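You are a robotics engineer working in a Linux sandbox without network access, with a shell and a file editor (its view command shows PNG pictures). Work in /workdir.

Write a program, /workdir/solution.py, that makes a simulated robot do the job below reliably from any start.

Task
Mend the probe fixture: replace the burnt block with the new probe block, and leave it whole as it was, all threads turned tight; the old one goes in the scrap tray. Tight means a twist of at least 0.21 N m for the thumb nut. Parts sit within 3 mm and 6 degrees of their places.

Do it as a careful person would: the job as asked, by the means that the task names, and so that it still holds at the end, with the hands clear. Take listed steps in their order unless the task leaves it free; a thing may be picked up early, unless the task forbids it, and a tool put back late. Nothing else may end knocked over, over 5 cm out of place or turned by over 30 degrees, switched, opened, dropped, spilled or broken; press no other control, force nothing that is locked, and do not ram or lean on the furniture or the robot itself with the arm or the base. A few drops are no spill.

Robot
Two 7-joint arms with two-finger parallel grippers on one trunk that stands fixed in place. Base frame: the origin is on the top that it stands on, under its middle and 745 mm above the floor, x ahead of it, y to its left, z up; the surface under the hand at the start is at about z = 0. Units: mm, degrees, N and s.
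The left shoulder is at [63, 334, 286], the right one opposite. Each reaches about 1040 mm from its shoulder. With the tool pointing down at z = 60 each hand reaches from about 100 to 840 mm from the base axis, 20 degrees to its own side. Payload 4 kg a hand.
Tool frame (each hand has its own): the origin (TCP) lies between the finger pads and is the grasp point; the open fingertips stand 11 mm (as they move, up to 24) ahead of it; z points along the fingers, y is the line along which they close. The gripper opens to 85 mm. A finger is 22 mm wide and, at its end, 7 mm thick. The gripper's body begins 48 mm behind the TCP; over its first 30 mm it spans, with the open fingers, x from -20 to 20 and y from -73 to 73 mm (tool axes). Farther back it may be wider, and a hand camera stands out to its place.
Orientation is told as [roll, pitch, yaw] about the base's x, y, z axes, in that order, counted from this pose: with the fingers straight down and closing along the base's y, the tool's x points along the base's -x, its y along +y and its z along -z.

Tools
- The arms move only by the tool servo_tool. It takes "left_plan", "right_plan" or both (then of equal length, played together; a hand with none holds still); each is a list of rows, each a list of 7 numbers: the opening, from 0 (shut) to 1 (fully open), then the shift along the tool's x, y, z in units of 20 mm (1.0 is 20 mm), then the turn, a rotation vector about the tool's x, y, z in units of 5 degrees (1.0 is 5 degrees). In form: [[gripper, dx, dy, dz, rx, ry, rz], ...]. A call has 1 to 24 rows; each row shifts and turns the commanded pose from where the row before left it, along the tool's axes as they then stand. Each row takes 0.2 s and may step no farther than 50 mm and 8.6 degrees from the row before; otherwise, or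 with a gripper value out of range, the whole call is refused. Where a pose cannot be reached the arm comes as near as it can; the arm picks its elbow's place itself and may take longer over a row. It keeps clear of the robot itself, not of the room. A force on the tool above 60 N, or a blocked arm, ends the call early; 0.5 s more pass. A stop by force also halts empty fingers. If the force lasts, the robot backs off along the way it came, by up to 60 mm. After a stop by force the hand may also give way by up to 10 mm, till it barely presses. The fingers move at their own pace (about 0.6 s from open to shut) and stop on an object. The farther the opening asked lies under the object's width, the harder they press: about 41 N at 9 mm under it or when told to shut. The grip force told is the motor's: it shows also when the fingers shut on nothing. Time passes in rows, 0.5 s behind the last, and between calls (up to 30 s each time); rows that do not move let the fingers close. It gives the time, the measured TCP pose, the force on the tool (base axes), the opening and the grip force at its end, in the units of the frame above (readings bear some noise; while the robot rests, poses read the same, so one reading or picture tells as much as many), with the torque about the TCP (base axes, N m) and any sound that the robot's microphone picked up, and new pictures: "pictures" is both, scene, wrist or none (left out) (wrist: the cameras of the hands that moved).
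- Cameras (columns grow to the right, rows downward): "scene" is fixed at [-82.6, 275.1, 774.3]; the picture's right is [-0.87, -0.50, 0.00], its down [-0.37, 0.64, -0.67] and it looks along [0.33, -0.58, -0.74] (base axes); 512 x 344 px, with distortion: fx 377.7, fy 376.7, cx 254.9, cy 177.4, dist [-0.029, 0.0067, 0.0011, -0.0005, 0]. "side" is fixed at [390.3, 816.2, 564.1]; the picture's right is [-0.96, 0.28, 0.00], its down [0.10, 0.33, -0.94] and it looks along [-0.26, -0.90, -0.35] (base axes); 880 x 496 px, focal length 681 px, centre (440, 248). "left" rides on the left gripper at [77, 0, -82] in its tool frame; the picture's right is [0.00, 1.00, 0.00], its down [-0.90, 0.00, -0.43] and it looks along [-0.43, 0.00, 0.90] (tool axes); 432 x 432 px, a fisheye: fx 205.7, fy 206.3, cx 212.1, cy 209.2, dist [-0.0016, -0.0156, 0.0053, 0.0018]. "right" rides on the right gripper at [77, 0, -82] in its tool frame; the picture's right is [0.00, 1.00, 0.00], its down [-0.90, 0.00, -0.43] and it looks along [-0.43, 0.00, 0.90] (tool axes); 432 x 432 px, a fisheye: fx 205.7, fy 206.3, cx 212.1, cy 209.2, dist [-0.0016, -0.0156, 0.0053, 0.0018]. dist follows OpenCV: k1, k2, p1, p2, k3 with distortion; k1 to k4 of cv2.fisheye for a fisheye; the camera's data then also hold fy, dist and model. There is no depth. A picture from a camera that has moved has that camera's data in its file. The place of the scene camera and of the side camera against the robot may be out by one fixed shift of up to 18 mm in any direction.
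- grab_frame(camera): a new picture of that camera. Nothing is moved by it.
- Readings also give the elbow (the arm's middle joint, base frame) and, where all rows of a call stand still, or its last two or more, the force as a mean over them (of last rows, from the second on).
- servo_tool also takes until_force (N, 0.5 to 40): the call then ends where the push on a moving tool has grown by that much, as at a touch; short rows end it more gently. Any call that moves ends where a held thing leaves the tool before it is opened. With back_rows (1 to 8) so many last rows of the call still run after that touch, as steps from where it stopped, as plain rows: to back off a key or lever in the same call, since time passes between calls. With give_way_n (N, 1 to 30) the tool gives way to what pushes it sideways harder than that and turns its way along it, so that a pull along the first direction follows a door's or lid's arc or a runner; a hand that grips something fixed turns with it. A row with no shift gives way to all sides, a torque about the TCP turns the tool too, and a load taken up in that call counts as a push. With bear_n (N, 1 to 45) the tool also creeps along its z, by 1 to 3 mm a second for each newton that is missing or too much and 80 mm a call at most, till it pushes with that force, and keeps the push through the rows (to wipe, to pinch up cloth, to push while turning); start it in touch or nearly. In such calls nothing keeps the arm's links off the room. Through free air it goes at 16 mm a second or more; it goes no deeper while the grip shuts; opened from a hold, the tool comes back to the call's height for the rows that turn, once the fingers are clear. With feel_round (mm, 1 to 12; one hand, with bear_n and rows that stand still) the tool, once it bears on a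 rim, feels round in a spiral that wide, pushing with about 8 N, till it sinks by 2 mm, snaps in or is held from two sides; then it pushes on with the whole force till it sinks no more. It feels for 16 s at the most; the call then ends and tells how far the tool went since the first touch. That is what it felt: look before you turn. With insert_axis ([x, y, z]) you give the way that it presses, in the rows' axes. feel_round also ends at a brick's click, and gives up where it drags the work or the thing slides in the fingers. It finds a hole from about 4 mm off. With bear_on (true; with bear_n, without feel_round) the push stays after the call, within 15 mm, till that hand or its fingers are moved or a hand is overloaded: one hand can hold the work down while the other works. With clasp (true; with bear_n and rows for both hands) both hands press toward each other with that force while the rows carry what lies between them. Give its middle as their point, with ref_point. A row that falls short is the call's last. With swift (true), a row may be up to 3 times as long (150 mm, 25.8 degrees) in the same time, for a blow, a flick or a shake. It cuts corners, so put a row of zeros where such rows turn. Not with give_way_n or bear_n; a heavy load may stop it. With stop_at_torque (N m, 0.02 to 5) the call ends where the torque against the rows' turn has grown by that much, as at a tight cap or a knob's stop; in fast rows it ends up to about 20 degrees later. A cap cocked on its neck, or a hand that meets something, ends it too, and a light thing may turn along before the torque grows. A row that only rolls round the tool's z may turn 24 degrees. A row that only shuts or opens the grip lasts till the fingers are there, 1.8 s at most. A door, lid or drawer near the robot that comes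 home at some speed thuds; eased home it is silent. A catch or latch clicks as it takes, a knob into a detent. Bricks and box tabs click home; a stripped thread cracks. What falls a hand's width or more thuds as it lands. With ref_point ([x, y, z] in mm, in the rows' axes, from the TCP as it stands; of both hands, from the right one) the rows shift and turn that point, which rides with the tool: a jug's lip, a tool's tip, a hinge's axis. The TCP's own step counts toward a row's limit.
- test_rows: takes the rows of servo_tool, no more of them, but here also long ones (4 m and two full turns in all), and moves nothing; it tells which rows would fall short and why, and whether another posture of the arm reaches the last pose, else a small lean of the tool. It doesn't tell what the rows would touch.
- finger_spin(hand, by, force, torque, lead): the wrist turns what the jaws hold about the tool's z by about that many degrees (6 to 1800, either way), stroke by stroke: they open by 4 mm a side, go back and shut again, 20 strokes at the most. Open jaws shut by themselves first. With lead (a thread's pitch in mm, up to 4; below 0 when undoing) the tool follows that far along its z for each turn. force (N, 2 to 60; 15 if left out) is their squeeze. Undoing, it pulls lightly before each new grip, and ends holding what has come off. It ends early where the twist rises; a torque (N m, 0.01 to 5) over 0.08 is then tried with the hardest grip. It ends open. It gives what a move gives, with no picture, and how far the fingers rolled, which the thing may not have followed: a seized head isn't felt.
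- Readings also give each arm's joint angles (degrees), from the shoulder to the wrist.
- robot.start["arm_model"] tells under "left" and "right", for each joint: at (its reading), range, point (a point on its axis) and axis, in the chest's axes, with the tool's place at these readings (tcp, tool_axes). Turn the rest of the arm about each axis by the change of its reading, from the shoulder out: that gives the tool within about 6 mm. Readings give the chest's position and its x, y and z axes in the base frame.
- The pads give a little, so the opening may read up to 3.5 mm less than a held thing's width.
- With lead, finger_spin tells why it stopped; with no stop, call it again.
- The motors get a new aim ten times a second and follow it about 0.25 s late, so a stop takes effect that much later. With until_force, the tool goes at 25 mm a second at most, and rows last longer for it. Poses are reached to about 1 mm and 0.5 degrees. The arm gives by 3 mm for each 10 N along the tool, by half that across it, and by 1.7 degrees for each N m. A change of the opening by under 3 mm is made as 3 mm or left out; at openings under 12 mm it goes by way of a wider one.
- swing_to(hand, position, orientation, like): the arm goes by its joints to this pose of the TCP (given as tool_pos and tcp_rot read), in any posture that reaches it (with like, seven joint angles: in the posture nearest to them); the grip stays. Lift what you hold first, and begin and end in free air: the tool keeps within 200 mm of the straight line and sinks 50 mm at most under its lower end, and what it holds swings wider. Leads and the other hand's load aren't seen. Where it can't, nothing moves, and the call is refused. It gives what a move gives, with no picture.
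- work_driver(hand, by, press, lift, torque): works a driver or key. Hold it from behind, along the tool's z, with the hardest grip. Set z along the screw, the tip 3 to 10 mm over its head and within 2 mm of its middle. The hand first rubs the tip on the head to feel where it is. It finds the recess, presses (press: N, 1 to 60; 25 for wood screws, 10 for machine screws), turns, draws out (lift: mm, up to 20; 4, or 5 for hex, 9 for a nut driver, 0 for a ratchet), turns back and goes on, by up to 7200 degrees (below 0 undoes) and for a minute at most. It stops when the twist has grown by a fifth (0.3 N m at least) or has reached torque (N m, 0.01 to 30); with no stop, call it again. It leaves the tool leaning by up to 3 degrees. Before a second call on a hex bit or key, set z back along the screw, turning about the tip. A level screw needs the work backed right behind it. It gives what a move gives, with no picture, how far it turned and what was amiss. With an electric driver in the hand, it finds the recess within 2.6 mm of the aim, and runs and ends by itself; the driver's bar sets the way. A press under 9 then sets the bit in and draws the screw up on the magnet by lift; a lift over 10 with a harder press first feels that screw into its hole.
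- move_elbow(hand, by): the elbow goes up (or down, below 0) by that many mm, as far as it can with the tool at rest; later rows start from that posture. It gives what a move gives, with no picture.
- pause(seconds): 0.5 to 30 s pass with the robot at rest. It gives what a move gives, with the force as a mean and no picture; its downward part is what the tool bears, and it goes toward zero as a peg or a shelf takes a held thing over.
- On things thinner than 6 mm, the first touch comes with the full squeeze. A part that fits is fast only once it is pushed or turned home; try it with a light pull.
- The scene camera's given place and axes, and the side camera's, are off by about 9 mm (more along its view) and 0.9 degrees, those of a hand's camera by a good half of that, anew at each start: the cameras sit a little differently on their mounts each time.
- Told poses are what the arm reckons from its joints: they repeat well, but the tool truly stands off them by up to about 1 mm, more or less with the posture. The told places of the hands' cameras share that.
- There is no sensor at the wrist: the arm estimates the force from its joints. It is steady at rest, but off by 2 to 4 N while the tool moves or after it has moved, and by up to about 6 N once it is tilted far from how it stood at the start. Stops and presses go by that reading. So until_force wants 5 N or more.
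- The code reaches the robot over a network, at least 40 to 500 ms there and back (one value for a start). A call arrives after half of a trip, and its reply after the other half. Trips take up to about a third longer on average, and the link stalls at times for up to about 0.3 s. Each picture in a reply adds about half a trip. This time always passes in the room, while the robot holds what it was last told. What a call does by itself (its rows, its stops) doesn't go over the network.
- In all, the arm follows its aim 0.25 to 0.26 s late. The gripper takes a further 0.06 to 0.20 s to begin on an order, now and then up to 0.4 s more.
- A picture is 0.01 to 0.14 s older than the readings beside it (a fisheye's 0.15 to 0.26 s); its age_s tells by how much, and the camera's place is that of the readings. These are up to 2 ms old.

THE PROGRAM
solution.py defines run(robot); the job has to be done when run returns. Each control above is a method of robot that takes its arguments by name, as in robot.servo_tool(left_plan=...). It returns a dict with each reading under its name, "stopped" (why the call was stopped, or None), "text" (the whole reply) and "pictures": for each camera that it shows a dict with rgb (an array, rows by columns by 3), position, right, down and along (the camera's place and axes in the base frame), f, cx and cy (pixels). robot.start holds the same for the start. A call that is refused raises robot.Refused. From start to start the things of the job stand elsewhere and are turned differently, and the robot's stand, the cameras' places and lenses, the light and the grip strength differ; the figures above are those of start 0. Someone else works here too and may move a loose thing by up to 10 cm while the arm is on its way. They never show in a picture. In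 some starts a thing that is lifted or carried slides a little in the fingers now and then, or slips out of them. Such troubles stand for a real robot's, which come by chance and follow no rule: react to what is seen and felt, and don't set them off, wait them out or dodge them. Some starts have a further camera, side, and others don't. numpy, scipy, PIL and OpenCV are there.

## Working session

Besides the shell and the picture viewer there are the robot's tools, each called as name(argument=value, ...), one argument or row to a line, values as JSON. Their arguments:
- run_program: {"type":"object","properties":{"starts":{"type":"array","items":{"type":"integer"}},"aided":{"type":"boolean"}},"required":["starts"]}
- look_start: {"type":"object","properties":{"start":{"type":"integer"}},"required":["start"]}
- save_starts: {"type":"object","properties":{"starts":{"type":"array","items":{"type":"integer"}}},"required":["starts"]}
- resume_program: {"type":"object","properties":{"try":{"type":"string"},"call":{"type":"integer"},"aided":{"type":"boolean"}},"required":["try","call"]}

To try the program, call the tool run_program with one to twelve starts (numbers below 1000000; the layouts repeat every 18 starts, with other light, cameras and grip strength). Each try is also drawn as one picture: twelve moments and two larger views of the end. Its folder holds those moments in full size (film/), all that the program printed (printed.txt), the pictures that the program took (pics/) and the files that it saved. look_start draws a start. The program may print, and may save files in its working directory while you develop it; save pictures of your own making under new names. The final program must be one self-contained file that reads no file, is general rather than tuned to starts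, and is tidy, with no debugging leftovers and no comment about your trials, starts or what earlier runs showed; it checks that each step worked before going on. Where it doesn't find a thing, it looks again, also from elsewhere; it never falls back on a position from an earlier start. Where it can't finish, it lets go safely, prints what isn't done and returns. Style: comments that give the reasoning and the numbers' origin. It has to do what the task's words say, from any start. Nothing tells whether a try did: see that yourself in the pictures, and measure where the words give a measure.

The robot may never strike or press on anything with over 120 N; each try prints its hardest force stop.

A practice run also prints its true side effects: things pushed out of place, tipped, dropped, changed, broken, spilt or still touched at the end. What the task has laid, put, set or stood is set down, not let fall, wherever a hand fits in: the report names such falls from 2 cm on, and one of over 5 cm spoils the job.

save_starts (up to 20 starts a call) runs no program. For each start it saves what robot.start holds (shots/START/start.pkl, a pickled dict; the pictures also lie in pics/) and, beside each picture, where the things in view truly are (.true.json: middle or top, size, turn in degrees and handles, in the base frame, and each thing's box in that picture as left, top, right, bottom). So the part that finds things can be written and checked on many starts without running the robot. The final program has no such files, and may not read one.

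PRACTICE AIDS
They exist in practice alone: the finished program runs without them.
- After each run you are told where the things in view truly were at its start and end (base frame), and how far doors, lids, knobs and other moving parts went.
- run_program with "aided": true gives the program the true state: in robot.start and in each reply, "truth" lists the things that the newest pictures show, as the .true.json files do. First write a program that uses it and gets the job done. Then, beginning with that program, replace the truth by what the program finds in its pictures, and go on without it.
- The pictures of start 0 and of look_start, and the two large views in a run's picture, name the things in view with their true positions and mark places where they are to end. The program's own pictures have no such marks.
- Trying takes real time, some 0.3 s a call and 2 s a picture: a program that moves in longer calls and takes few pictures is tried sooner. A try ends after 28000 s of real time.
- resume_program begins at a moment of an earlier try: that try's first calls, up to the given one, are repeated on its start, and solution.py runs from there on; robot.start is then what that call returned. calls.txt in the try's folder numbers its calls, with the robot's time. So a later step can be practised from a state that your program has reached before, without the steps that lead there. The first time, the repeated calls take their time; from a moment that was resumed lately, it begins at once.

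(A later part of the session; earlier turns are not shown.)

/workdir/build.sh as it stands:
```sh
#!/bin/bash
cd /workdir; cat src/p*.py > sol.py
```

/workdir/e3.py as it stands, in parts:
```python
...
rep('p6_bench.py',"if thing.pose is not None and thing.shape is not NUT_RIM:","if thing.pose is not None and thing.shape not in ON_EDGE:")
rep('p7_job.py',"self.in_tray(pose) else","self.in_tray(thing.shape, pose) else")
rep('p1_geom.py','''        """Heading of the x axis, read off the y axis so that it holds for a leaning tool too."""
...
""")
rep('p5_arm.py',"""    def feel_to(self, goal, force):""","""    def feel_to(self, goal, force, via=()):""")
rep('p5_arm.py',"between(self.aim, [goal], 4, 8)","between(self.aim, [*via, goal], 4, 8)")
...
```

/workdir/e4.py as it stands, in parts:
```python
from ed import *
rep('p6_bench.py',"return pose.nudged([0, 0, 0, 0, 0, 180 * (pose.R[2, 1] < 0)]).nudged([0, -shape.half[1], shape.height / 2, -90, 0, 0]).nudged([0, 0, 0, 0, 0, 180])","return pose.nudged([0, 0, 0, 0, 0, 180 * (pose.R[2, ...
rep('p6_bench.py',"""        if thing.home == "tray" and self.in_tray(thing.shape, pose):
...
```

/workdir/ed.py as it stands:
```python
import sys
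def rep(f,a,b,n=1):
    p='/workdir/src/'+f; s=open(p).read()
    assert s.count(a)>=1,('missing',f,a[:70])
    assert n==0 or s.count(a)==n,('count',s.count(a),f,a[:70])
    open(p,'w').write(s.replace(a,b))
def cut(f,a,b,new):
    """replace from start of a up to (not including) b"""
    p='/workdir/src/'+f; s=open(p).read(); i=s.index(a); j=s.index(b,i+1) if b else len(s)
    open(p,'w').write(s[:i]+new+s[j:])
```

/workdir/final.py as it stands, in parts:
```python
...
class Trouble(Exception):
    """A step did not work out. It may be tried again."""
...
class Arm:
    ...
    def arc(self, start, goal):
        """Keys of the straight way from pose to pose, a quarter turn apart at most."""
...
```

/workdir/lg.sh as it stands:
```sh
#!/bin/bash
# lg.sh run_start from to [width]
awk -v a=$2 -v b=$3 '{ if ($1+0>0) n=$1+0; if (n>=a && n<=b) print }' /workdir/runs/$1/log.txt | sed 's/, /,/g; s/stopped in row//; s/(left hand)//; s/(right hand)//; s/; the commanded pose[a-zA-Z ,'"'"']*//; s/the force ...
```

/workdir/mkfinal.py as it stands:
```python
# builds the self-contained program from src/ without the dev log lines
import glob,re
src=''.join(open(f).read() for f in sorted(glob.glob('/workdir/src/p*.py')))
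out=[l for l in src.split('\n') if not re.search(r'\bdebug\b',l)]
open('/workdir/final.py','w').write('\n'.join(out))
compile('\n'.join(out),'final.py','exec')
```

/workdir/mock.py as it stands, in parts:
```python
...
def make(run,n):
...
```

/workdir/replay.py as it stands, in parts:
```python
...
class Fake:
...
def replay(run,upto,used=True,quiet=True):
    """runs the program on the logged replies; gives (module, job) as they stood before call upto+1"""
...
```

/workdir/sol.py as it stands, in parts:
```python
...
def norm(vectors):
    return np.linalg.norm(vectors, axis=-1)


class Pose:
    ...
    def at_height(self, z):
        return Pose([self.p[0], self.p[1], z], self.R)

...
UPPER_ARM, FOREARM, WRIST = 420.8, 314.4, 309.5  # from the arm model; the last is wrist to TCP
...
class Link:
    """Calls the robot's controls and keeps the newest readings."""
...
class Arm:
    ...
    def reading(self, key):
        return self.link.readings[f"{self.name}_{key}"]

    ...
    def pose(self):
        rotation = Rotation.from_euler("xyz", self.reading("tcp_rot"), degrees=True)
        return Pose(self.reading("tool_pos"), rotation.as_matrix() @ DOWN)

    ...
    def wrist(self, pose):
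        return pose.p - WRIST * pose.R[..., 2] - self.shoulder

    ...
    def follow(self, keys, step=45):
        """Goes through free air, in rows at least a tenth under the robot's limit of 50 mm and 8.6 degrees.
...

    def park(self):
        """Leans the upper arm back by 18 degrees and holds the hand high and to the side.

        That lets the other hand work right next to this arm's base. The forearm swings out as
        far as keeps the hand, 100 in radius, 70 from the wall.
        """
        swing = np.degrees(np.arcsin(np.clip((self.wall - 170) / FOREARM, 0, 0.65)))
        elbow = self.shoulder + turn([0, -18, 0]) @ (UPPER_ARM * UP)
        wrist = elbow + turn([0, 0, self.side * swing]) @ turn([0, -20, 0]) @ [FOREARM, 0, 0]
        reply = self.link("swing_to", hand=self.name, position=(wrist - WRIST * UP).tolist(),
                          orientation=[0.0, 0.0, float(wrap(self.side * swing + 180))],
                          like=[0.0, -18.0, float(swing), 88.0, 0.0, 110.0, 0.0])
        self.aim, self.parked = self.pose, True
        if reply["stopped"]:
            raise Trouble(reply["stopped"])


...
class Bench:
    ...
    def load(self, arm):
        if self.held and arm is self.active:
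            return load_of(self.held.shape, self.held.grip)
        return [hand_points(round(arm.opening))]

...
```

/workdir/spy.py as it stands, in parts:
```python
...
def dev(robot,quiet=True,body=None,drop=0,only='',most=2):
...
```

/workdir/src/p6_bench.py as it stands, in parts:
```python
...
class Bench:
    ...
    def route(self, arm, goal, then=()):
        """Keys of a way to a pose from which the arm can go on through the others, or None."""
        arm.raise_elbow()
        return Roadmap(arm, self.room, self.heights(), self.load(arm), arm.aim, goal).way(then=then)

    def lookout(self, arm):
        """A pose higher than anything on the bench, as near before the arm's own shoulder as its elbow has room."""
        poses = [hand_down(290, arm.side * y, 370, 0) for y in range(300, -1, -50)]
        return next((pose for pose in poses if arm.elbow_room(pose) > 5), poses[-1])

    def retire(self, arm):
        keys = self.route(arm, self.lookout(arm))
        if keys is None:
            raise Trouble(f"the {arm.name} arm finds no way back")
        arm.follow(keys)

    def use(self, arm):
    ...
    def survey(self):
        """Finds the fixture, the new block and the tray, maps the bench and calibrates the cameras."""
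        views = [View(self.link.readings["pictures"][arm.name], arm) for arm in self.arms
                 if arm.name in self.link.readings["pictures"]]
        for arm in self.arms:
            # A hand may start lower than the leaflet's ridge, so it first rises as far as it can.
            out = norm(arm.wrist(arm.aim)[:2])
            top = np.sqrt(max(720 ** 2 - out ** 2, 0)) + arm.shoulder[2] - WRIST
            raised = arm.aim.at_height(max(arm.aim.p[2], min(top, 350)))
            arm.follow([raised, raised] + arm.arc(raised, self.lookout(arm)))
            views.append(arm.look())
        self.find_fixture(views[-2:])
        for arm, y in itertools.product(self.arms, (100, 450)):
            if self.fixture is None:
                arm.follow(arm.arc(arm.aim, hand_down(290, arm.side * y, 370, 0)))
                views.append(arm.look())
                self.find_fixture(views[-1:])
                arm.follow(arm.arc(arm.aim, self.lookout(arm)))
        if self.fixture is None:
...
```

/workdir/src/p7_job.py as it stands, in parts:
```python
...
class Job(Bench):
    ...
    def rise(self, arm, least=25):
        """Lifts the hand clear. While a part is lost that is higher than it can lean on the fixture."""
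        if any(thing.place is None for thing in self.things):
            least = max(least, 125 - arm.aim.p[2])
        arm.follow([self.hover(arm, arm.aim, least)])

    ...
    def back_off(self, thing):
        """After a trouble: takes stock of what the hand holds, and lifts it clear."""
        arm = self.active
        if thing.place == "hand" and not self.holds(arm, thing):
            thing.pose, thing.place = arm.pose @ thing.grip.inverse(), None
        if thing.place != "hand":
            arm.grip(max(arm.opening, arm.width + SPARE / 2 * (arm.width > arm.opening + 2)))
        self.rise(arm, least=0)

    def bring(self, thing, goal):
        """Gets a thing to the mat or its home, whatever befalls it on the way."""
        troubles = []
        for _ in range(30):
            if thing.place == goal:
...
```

```bash
cd /workdir && ./lg.sh 035_start117 401 475 210 | grep -v "search/watch" | cut -c1-210 | awk '!/ TEST /{print} / TEST /{n++; if(n%6==1)print}' | head -50
```

```text
#. locate [57.2 -9.  12.7] 68 0.74 0.92 0.0
#. fitted [(0.87,3,36),(0.92,4,43),(0.71,3,26),(0.38,10,40)]
403 pick/approach/carry/way/obstacle TEST left : row 4,5 (row 4: the arm would meet the robot's body; short by 137.0 mm and 0.0 degrees; another posture of the arm reaches the last pose)
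411 pick/approach/carry/way/obstacle TEST left : row 4,5 (row 4: the arm would meet the robot's body; short by 136.0 mm and 0.0 degrees; another posture of the arm reaches the last pose)
419 632.0 pick/approach/use/retire/follow l 12  [289.5,300.6,369.4] [0.2,-0.1,179.8] F [-0.1,0.8,1.1] Tz 0.09 w 36.4  
420 635.1 pick/approach/use/park l 0  [155.3,527.5,483.7] [0.2,-0.1,-139.6] F [-0.2,-1.0,-0.1] Tz 0.08 w 36.4  
422 pick/approach/carry/way/obstacle TEST right : row 6,7 (row 6: the arm would meet the robot's body; short by 140.0 mm and 0.0 degrees; another posture of the arm reaches the last pose)
427 644.1 pick/approach/follow l 23  [77.1,-12.1,61.6] [-7.6,-2.1,177.5] F [0.7,-0.6,-0.2] Tz -0.02 w 36.4  
428 645.3 pick/approach/follow l 2  [77.1,-13.6,63.9] [-7.6,-2.1,177.5] F [0.5,-0.7,-0.1] Tz -0.23 w 36.4  
429 645.3 pick/look/look l 0  None None F None Tz 0 w None   probe[73,166,15]47/0 guide[127,-15,45]-90/0 thumb[59,-8,11]22/34 thumb[127,-77,58]-90/0 burnt[127,-15,39]-90/0 scrap[212,-315,20]-103/0
#. remeasure thumb nut 1.0 [2.8 0.7]
430 647.1 pick/follow l 2  [75.3,-12.5,63.9] [-7.6,-3.3,177.9] F [0.8,-0.4,0.2] Tz -0.19 w 36.4  
431 649.7 pick/feel_to l 10 {'until_force': 9.0} [72.0,-12.7,40.1] [-7.3,-2.9,178.1] F [1.4,-0.5,2.2] Tz 0.18 w 36.0 STOP  9 : force
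## Trouble with the thumb nut: a finger met something on the way down to the thumb nut.
432 650.9 back_off/grip l 2  [72.1,-11.0,40.1] [-7.3,-2.9,177.6] F [1.4,-0.8,1.0] Tz -0.03 w 36.4  
433 652.3 back_off/rise/follow l 3  [72.5,-12.1,125.2] [-7.2,-2.9,177.6] F [1.8,-1.7,0.7] Tz 0.01 w 36.4  
#. locate [57.9 -9.   5.4] 26 0.86 0.91 0.0
#. fitted [(1.0,2,38),(1.0,2,39),(0.64,5,32),(0.45,6,33)]
460 680.2 pick/approach/use/retire/follow l 12  [290.4,300.2,370.0] [-0.1,-0.1,179.9] F [1.3,-1.0,-0.9] Tz -0.22 w 52.4  
461 683.9 pick/approach/use/park l 0  [155.1,527.4,483.9] [0.0,0.0,-139.3] F [0.8,1.0,-0.4] Tz -0.06 w 52.4  
463 pick/approach/carry/way/obstacle TEST right : row 6,7 (row 6: the arm would meet the robot's body; short by 144.0 mm and 0.0 degrees; another posture of the arm reaches the last pose)
468 692.8 pick/approach/follow l 24  [221.8,290.2,161.4] [-4.4,18.2,52.0] F [-2.3,0.1,2.7] Tz 0.07 w 52.4  
469 696.6 pick/approach/follow l 16  [137.7,83.4,116.2] [-4.7,18.3,0.2] F [-1.0,-2.7,0.4] Tz -0.02 w 52.4  
## Trouble with the thumb nut: the arm fell short.
470 697.8 back_off/grip l 2  [137.8,83.4,116.2] [-4.7,18.3,0.2] F [-1.1,-2.7,0.2] Tz -0.02 w 52.4  
471 699.1 back_off/rise/follow l 2  [137.7,83.4,116.2] [-4.7,18.3,0.2] F [-1.0,-2.7,0.3] Tz -0.01 w 52.4  
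475 pick/approach/route/way/obstacle TEST left : row 1,2,3,4,5 (row 1: joint 1 at its end (1 is at the shoulder); short by 40.0 mm and 79.0 degrees; another posture of the arm reaches the last pose)
```

View /workdir/runs/035_start117/film.png

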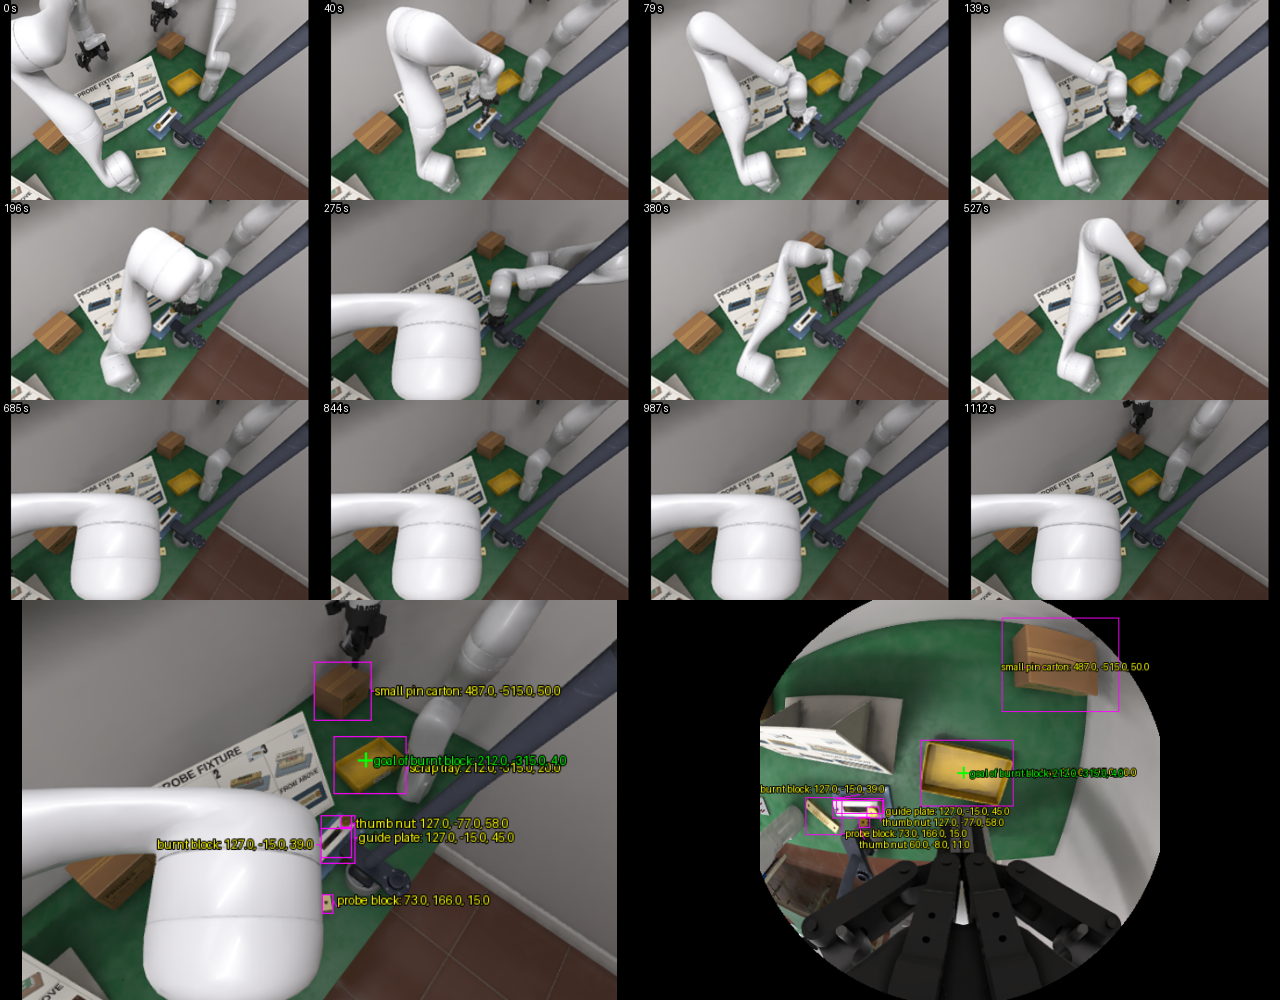

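```bash
cd /workdir && cat > jl.py <<'EOF'
import sys,replay,numpy as np
run,a,b=sys.argv[1],int(sys.argv[2]),int(sys.argv[3]); F=replay.Fake(run,0)
L={int(l.split()[0]):l.split() for l in open(f'runs/{run}/log.txt') if l[0].isdigit()}
for n,(name,r) in enumerate(F.R,1):
    if a<=n<=b and name in('servo_tool','move_elbow','swing_to'):
        h='left' if L[n][3]=='l' else 'right'
        print(n,L[n][1],L[n][2][-34:],h[0],L[n][4],np.round(r[h+'_tool_pos']).astype(int).tolist(),np.round(r[h+'_tcp_rot']).astype(int).tolist(),'q',np.round(r[h+'_joint angles']).astype(int).tolist(),'e',np.round(r[h+'_elbow']).astype(int).tolist(),(r['stopped'] or '')[:30])
EOF
python jl.py 035_start117 140 200; python jl.py 035_start117 455 475; python - <<'EOF'
import pickle
s=pickle.load(open('/workdir/shots/0/start.pkl','rb')); print(s['arm_model']['left']['range'])
EOF
```

```text
145 264.5 search/watch/follow r 5 [127, -68, 155] [0, 0, -30] q [21, 22, -68, 128, 28, 47, 42] e [206, -284, 678] 
148 268.9 search/watch/follow r 13 [56, -138, 200] [0, 0, -120] q [13, -17, -59, 134, -18, 56, -1] e [-65, -369, 686] 
151 273.1 search/watch/follow r 13 [56, 2, 110] [0, 0, 150] q [-41, -46, -100, 122, -54, 62, -60] e [-179, -137, 573] 
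154 276.7 pick/approach/use/retire/follow r 6 [183, -162, 251] [0, 0, 166] q [-24, -21, -54, 125, -18, 69, -35] e [-86, -274, 677] 
155 278.7 pick/approach/use/retire/follow r 6 [290, -299, 369] [0, 0, -180] q [-22, -12, -22, 104, -4, 87, 1] e [-24, -303, 697] 
156 281.8 pick/approach/use/park r 0 [194, -469, 484] [0, 0, 152] q [-4, -18, 24, 87, 8, 110, 2] e [-66, -327, 687] 
159 289.7 pick/approach/follow l 24 [170, 134, 194] [0, 0, 90] q [39, -2, -20, 132, -1, 50, 31] e [52, 344, 706] 
160 292.7 pick/approach/follow l 11 [-15, -136, 56] [0, 0, 75] q [86, 42, -19, 100, 19, 41, -10] e [83, 51, 600] 
162 294.8 pick/follow l 2 [-15, -136, 56] [0, 0, 75] q [87, 42, -19, 100, 19, 41, -10] e [83, 51, 600] 
163 297.0 pick/feel_to l 7 [-15, -136, 28] [0, 0, 75] q [87, 45, -18, 101, 20, 38, -11] e [79, 35, 585] 
165 299.8 pick/grip l 2 [-15, -137, 28] [0, 0, 75] q [88, 45, -17, 100, 20, 38, -11] e [77, 34, 584] 
166 301.1 pick/lift/follow l 2 [-15, -137, 40] [0, 0, 75] q [88, 44, -18, 100, 20, 40, -11] e [78, 41, 591] 
168 304.7 l r [108.8, [194, -469, 484] [0, 0, 152] q [-4, -18, 24, 86, 8, 110, 2] e [-66, -326, 687] 
169 306.1 l r [109.0, [194, -469, 484] [0, 0, 152] q [-4, -18, 24, 86, 8, 110, 2] e [-66, -326, 687] 
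170 307.3 back_off/grip l 2 [109, -67, 108] [0, 0, 84] q [68, 30, -20, 111, 15, 41, -1] e [142, 140, 652] 
171 308.6 back_off/rise/follow l 2 [109, -67, 126] [0, 0, 84] q [68, 28, -21, 110, 14, 44, 0] e [140, 152, 659] 
173 310.4 search/watch/follow l 3 [108, -67, 215] [0, 0, 90] q [66, 20, -22, 102, 9, 60, -2] e [122, 204, 683] 
176 312.9 search/watch/follow l 3 [136, -84, 155] [0, 0, 90] q [65, 27, -20, 104, 12, 51, -1] e [146, 160, 661] 
179 317.1 search/watch/follow l 13 [66, -154, 155] [0, 0, 0] q [64, 40, -43, 91, 30, 61, 66] e [185, 96, 612] 
182 323.5 search/watch/follow l 24 [66, -15, 155] [0, 0, -180] q [88, 17, -1, 118, 0, 45, -89] e [70, 205, 688] 
183 324.6 search/watch/follow l 1 [66, -15, 154] [0, 0, 180] q [88, 17, -1, 118, 0, 45, -89] e [70, 205, 687] 
187 328.7 pick/approach/follow l 4 [64, -80, 56] [0, -20, 174] q [65, 40, -15, 108, -15, 40, -59] e [180, 86, 607] 
190 331.6 search/watch/follow l 6 [60, -79, 215] [0, 0, 150] q [81, 20, -12, 101, 5, 60, -64] e [88, 192, 683] 
193 334.3 search/watch/follow l 4 [-7, -158, 155] [0, 0, 150] q [90, 34, -11, 90, 7, 57, -74] e [63, 96, 635] 
460 680.2 pick/approach/use/retire/follow l 12 [290, 300, 370] [0, 0, 180] q [54, -15, 34, 106, 8, 88, -21] e [1, 421, 693] 
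461 683.9 pick/approach/use/park l 0 [155, 527, 484] [0, 0, -139] q [-8, -17, 35, 84, 10, 109, 5] e [-57, 319, 690] 
468 692.8 pick/approach/follow l 24 [222, 290, 161] [-4, 18, 52] q [95, -40, 77, 142, 26, 52, 89] e [93, 594, 612] 
469 696.6 pick/approach/follow l 16 [138, 83, 116] [-5, 18, 0] q [175, -50, 95, 135, 44, 48, 69] e [379, 344, 560] 
470 697.8 back_off/grip l 2 [138, 83, 116] [-5, 18, 0] q [175, -50, 95, 135, 44, 48, 69] e [379, 344, 560] 
471 699.1 back_off/rise/follow l 2 [138, 83, 116] [-5, 18, 0] q [175, -50, 95, 135, 44, 48, 69] e [379, 344, 560] 
[[-175.0, 175.0], [-126.0, 126.0], [-175.0, 175.0], [2.0, 145.0], [-175.0, 175.0], [-117.0, 117.0], [-175.0, 175.0]]
```

```bash
cd /workdir && cat > qstat.py <<'EOF'
import glob,pickle,numpy as np
out=[]
for f in sorted(glob.glob('runs/0[23]*/replies.pkl')):
    run=f.split('/')[1]
    if run<'026': continue
    fh=open(f,'rb'); pickle.load(fh); Q=[]; n=0
    try:
        while True:
            name,r=pickle.load(fh); n+=1
            for h in('left','right'):
                if h+'_joint angles' in r: Q.append([n,*r[h+'_joint angles']])
    except EOFError: pass
    Q=np.array(Q)
    if len(Q): out.append((run,np.abs(Q[:,1:]).max(0).round().astype(int).tolist(),Q[np.abs(Q[:,1:]).argmax(0),0].astype(int).tolist()))
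print(len(out))
for k in (0,2,4):
    print('joint',k+1,[(o[0],o[1][k],o[2][k]) for o in sorted(out,key=lambda o:-o[1][k])[:10]])
EOF
python qstat.py
```

```text
65
joint 1 [('035_start117', 176, 491), ('029_start9', 169, 984), ('028_start14', 168, 2212), ('035_start81', 164, 469), ('027_start6', 149, 720), ('028_start3', 144, 638), ('031_start26', 142, 287), ('031_start24', 141, 146), ('029_start1', 134, 465), ('032_start52', 134, 177)]
joint 3 [('027_start6', 176, 429), ('027_start0', 175, 733), ('028_start6', 172, 460), ('029_start9', 171, 1385), ('032_start36', 170, 290), ('031_start24', 169, 300), ('035_start81', 167, 469), ('027_start9', 152, 509), ('028_start14', 152, 2343), ('031_start26', 152, 287)]
joint 5 [('028_start5', 175, 150), ('029_start1', 175, 898), ('028_start3', 171, 453), ('027_start9', 142, 656), ('029_start8', 120, 160), ('027_start4', 115, 378), ('029_start3', 104, 298), ('035_start80', 97, 163), ('027_start6', 79, 506), ('027_start0', 77, 668)]
```

```bash
cd /workdir && python jl.py 032_start36 280 300; echo; python jl.py 031_start24 290 310; echo;  python jl.py 031_start26 280 296; echo; python jl.py 035_start81 462 470
```

```text
280 614.9 put_home/screw_on/stroke l 10 [177, -326, 77] [0, 0, -140] q [-82, -76, -100, 47, -73, 92, -93] e [-12, -74, 381] 
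281 617.3 put_home/screw_on/stroke l 10 [177, -327, 78] [0, 0, 148] q [-87, -67, -132, 47, -44, 80, -27] e [24, -57, 447] stopped in row 5 (left hand): 
282 619.0 put_home/screw_on/grip l 2 [177, -327, 78] [0, 0, 148] q [-87, -67, -132, 47, -44, 80, -28] e [24, -57, 447] 
283 620.6 put_home/screw_on l 3 [177, -327, 78] [0, 0, -152] q [-82, -76, -102, 46, -71, 92, -82] e [-11, -73, 384] 
284 621.8 put_home/screw_on/tighten/grip l 2 [177, -327, 78] [0, 0, -152] q [-82, -76, -102, 46, -71, 92, -82] e [-10, -73, 384] 
285 622.6 put_home/screw_on/tighten l 1 [178, -327, 78] [0, 0, -154] q [-82, -76, -102, 46, -71, 91, -79] e [-10, -73, 384] 
286 623.5 put_home/screw_on/tighten l 1 [177, -327, 78] [0, 0, -156] q [-82, -76, -102, 46, -71, 91, -77] e [-10, -73, 385] 
287 624.7 put_home/screw_on/grip l 2 [177, -327, 78] [0, 0, -158] q [-82, -76, -102, 46, -71, 91, -76] e [-10, -73, 385] 
288 625.8 put_home/rise/follow l 2 [177, -326, 103] [0, 0, -158] q [-82, -74, -102, 44, -70, 94, -77] e [-7, -70, 398] 
290 629.3 pick/approach/route/raise_elbow l 0 [177, -327, 103] [0, 0, -158] q [-98, -60, -170, 46, -9, 75, -96] e [96, -34, 495] 
293 633.2 pick/approach/follow l 14 [287, -199, 56] [0, 0, 120] q [-101, -53, -152, 76, -26, 58, 13] e [109, -4, 537] 
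295 634.6 pick/follow l 2 [288, -200, 56] [0, 0, 120] q [-101, -53, -152, 76, -26, 58, 13] e [109, -5, 536] 
296 636.8 pick/feel_to l 8 [288, -200, 28] [0, 0, 120] q [-102, -56, -152, 76, -28, 55, 14] e [112, -15, 521] 
298 638.4 pick/grip l 2 [288, -200, 28] [0, 0, 120] q [-101, -56, -152, 76, -28, 55, 14] e [112, -15, 521] 
299 639.5 pick/lift/follow l 2 [288, -201, 40] [0, 0, 120] q [-102, -54, -153, 76, -26, 56, 13] e [114, -10, 529] 

290 629.3 put_home/screw_on/stroke l 10 [177, -326, 78] [0, 0, -140] q [-82, -76, -100, 46, -73, 92, -93] e [-12, -74, 381] 
291 632.7 put_home/screw_on/stroke l 10 [177, -326, 77] [0, 0, 151] q [-86, -68, -128, 46, -48, 81, -29] e [18, -60, 439] stopped in row 5 (left hand): 
292 633.9 put_home/screw_on/grip l 2 [177, -326, 77] [0, 0, 151] q [-86, -68, -128, 46, -48, 81, -29] e [18, -60, 439] 
293 635.4 put_home/screw_on l 3 [177, -326, 77] [0, 0, -149] q [-82, -76, -102, 46, -71, 91, -84] e [-12, -73, 384] 
294 636.8 put_home/screw_on/tighten/grip l 2 [177, -327, 77] [0, 0, -149] q [-82, -76, -102, 46, -71, 91, -84] e [-12, -73, 384] 
295 637.5 put_home/screw_on/tighten l 1 [177, -327, 78] [0, 0, -151] q [-82, -76, -102, 46, -71, 91, -82] e [-11, -73, 385] 
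296 638.3 put_home/screw_on/tighten l 1 [178, -326, 78] [0, 0, -154] q [-82, -75, -102, 47, -71, 91, -79] e [-11, -73, 386] 
297 639.5 put_home/screw_on/grip l 2 [177, -326, 77] [0, 0, -155] q [-82, -75, -102, 46, -71, 91, -78] e [-11, -73, 386] 
298 640.5 put_home/rise/follow l 2 [177, -326, 103] [0, 0, -155] q [-82, -74, -102, 45, -70, 93, -79] e [-7, -70, 398] 
300 643.9 pick/approach/route/raise_elbow l 0 [177, -326, 102] [0, 0, -155] q [-98, -60, -169, 46, -10, 75, -98] e [96, -34, 495] 
303 647.6 pick/approach/follow l 14 [273, -136, 57] [0, 0, 120] q [-100, -47, -151, 91, -27, 50, 19] e [97, 24, 572] 
305 648.8 pick/follow l 2 [272, -137, 56] [0, 0, 120] q [-100, -47, -151, 91, -27, 50, 19] e [96, 23, 572] 
306 651.1 pick/feel_to l 9 [273, -136, 28] [0, 0, 120] q [-101, -49, -152, 92, -29, 46, 20] e [102, 11, 557] 
308 652.6 pick/grip l 2 [273, -136, 29] [0, 0, 120] q [-100, -49, -152, 92, -29, 46, 20] e [102, 11, 557] 
309 653.7 pick/lift/follow l 2 [273, -136, 41] [0, 0, 120] q [-100, -48, -152, 91, -28, 48, 20] e [98, 16, 563] 

280 653.1 put_home/screw_on/tighten l 1 [178, -3, 77] [0, 0, -168] q [112, 40, 61, 124, -50, 47, -30] e [-35, 73, 605] 
281 653.9 put_home/screw_on/tighten l 1 [178, -3, 77] [0, 0, -171] q [112, 39, 60, 124, -50, 46, -28] e [-32, 75, 608] 
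282 655.2 put_home/screw_on/grip l 2 [178, -3, 77] [0, 0, -172] q [112, 39, 60, 124, -50, 46, -27] e [-31, 75, 608] 
283 656.4 put_home/rise/follow l 2 [177, -3, 102] [0, 0, -172] q [114, 36, 63, 122, -45, 49, -31] e [-36, 94, 621] 
285 657.8 finish/rise/follow l 2 [177, -3, 127] [0, 0, -172] q [117, 34, 68, 121, -41, 53, -34] e [-43, 111, 630] 
287 661.0 finish/retire/follow l 10 [291, 300, 370] [0, 0, 180] q [142, 15, 152, 105, -7, 88, 11] e [-18, 246, 691] 

463 681.3 back_off/grip r 2 [226, 59, 155] [0, 0, 120] q [111, 42, 73, 106, -45, 67, -83] e [-36, -58, 593] 
464 682.3 back_off/rise/follow r 2 [226, 59, 155] [0, 0, 120] q [111, 42, 73, 106, -45, 67, -83] e [-36, -58, 593] 
465 683.4 finish/rise/follow r 2 [227, 59, 180] [0, 0, 120] q [113, 40, 75, 104, -42, 70, -85] e [-37, -70, 603] 
467 685.4 finish/retire/follow r 6 [170, -160, 180] [0, 0, 126] q [150, 22, 118, 139, -24, 54, -70] e [-73, -237, 674] 
468 687.2 finish/retire/follow r 6 [256, -260, 316] [0, 0, 165] q [163, 17, 159, 117, -6, 78, -17] e [-53, -277, 688] 
469 688.4 finish/retire/follow r 3 [291, -300, 371] [0, 0, -180] q [164, 13, 167, 105, -3, 87, 4] e [-25, -287, 696] 
```

```bash
cd /workdir && cat > /tmp/e.py <<'EOF'
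from ed import *
rep('p5_arm.py','''    def park(self):''','''    def soar(self):
        """Raises the hand straight up till it is well over the leaflet's ridge. False if it can't reach so high."""
        out = norm(self.wrist(self.aim)[:2])
        top = np.sqrt(max(720 ** 2 - out ** 2, 0)) + self.shoulder[2] - WRIST
        self.follow([self.aim.at_height(max(self.aim.p[2], min(top, 350)))] * 2)
        return self.aim.p[2] > 330

    def park(self):''')
EOF
PYTHONPATH=. python /tmp/e.py; ./build.sh; cat > solution.py <<'EOF'
import sys,pickle; sys.path.insert(0,'/workdir')
import sol, numpy as np
def run(robot):
    st=pickle.load(open('/workdir/runs/035_start117/replies.pkl','rb'))
    L=sol.Link(robot); L.readings={**st,**L.readings}; a=sol.Arm(L,'left'); a.opening=52
    def show(t): print(t,np.round(a.pose.p),np.round(a.reading('joint angles')),np.round(a.reading('elbow')))
    show('start')
    try: print(a.soar())
    except sol.Trouble as e: print(e)
    show('up'); a.park(); show('park')
EOF
```

```text
(no output)
```

resume_program(
  try="035_start117",
  call=471,
)

```text
start 117: the program ran to its end; ended at 710 s after 2 calls; force stops 0; side effects: pf nut is still touched; picture: runs/036_start117/film.png
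truly, at the start (base frame, mm): probe block middle [73.0, 166.0, 15.0], turned 47.0 degrees; guide plate middle [127.0, -15.0, 45.0], turned -90.0 degrees; thumb nut middle [127.0, 47.0, 58.0], turned -90.0 degrees; thumb nut middle [127.0, -77.0, 58.0], turned -90.0 degrees; burnt block middle [127.0, -15.0, 39.0], turned -90.0 degrees; scrap tray top [212.0, -315.0, 4.0], turned -103.0 degrees; leaflet middle [346.0, 55.0, 133.0], turned -103.0 degrees; small pin carton middle [487.0, -515.0, 50.0], turned -89.0 degrees; scrap tray middle [212.0, -315.0, 20.0], turned -103.0 degrees; small probe carton middle [497.0, 405.0, 50.0], turned -86.0 degrees
truly, at the end (base frame, mm): probe block middle [73.0, 166.0, 15.0], turned 47.0 degrees; guide plate middle [127.0, -15.0, 45.0], turned -90.0 degrees; thumb nut middle [59.0, -8.0, 11.0], turned 22.0 degrees; thumb nut middle [127.0, -77.0, 58.0], turned -90.0 degrees; burnt block middle [127.0, -15.0, 39.0], turned -90.0 degrees; scrap tray top [212.0, -315.0, 4.0], turned -103.0 degrees
start [138.  84. 116.] [175. -50.  95. 135.  44.  48.  69.] [379. 344. 560.]
True
up [137.  84. 350.] [160. -40.  60. 107.  18.  86.  75.] [313. 411. 613.]
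park [156. 527. 483.] [ -8. -17.  35.  85.  10. 109.   5.] [-58. 320. 690.]
```

```bash
cd /workdir && cat > /tmp/e.py <<'EOF'
from ed import *
rep('p6_bench.py','''        keys = self.route(arm, self.lookout(arm))
        if keys is None:
            raise Trouble(f"the {arm.name} arm finds no way back")
        arm.follow(keys)
''','''        """Takes the hand up to where it is clear of everything."""
        if keys := self.route(arm, self.lookout(arm)):
            arm.follow(keys)
        elif not arm.soar():
            raise Trouble(f"the {arm.name} arm finds no way back")
''')
rep('p6_bench.py','''            # A hand may start lower than the leaflet's ridge, so it first rises as far as it can.
            out = norm(arm.wrist(arm.aim)[:2])
            top = np.sqrt(max(720 ** 2 - out ** 2, 0)) + arm.shoulder[2] - WRIST
            raised = arm.aim.at_height(max(arm.aim.p[2], min(top, 350)))
            arm.follow([raised, raised] + arm.arc(raised, self.lookout(arm)))
''','''            arm.soar()  # a hand may start lower than the leaflet's ridge
            arm.follow(arm.arc(arm.aim, self.lookout(arm)))
''')
rep('p5_arm.py','''        self.follow([self.aim.at_height(max(self.aim.p[2], min(top, 350)))] * 2)
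''','''        self.follow([self.aim.at_height(max(self.aim.p[2], min(top, 350)))])
''')
rep('p7_job.py','''        self.rise(arm, least=0)
''','''        self.rise(arm, least=0)
        # Rows can wind a joint of the arm up to its stop at 175 degrees, and only a swing unwinds it.
        if np.abs(arm.reading("joint angles")[:5]).max() > (172 if self.held else 150):
            self.retire(arm)
            arm.park()
''')
EOF
PYTHONPATH=. python /tmp/e.py; ./build.sh; python mkfinal.py; awk 'length>120' final.py
cat > solution.py <<'EOF'
import sys; sys.path.insert(0,'/workdir')
import spy, exp2
def run(robot): spy.dev(robot,body=exp2.make(lambda s:['nut','nut2'][s//18%2],5))
EOF
```

```text
(no output)
```

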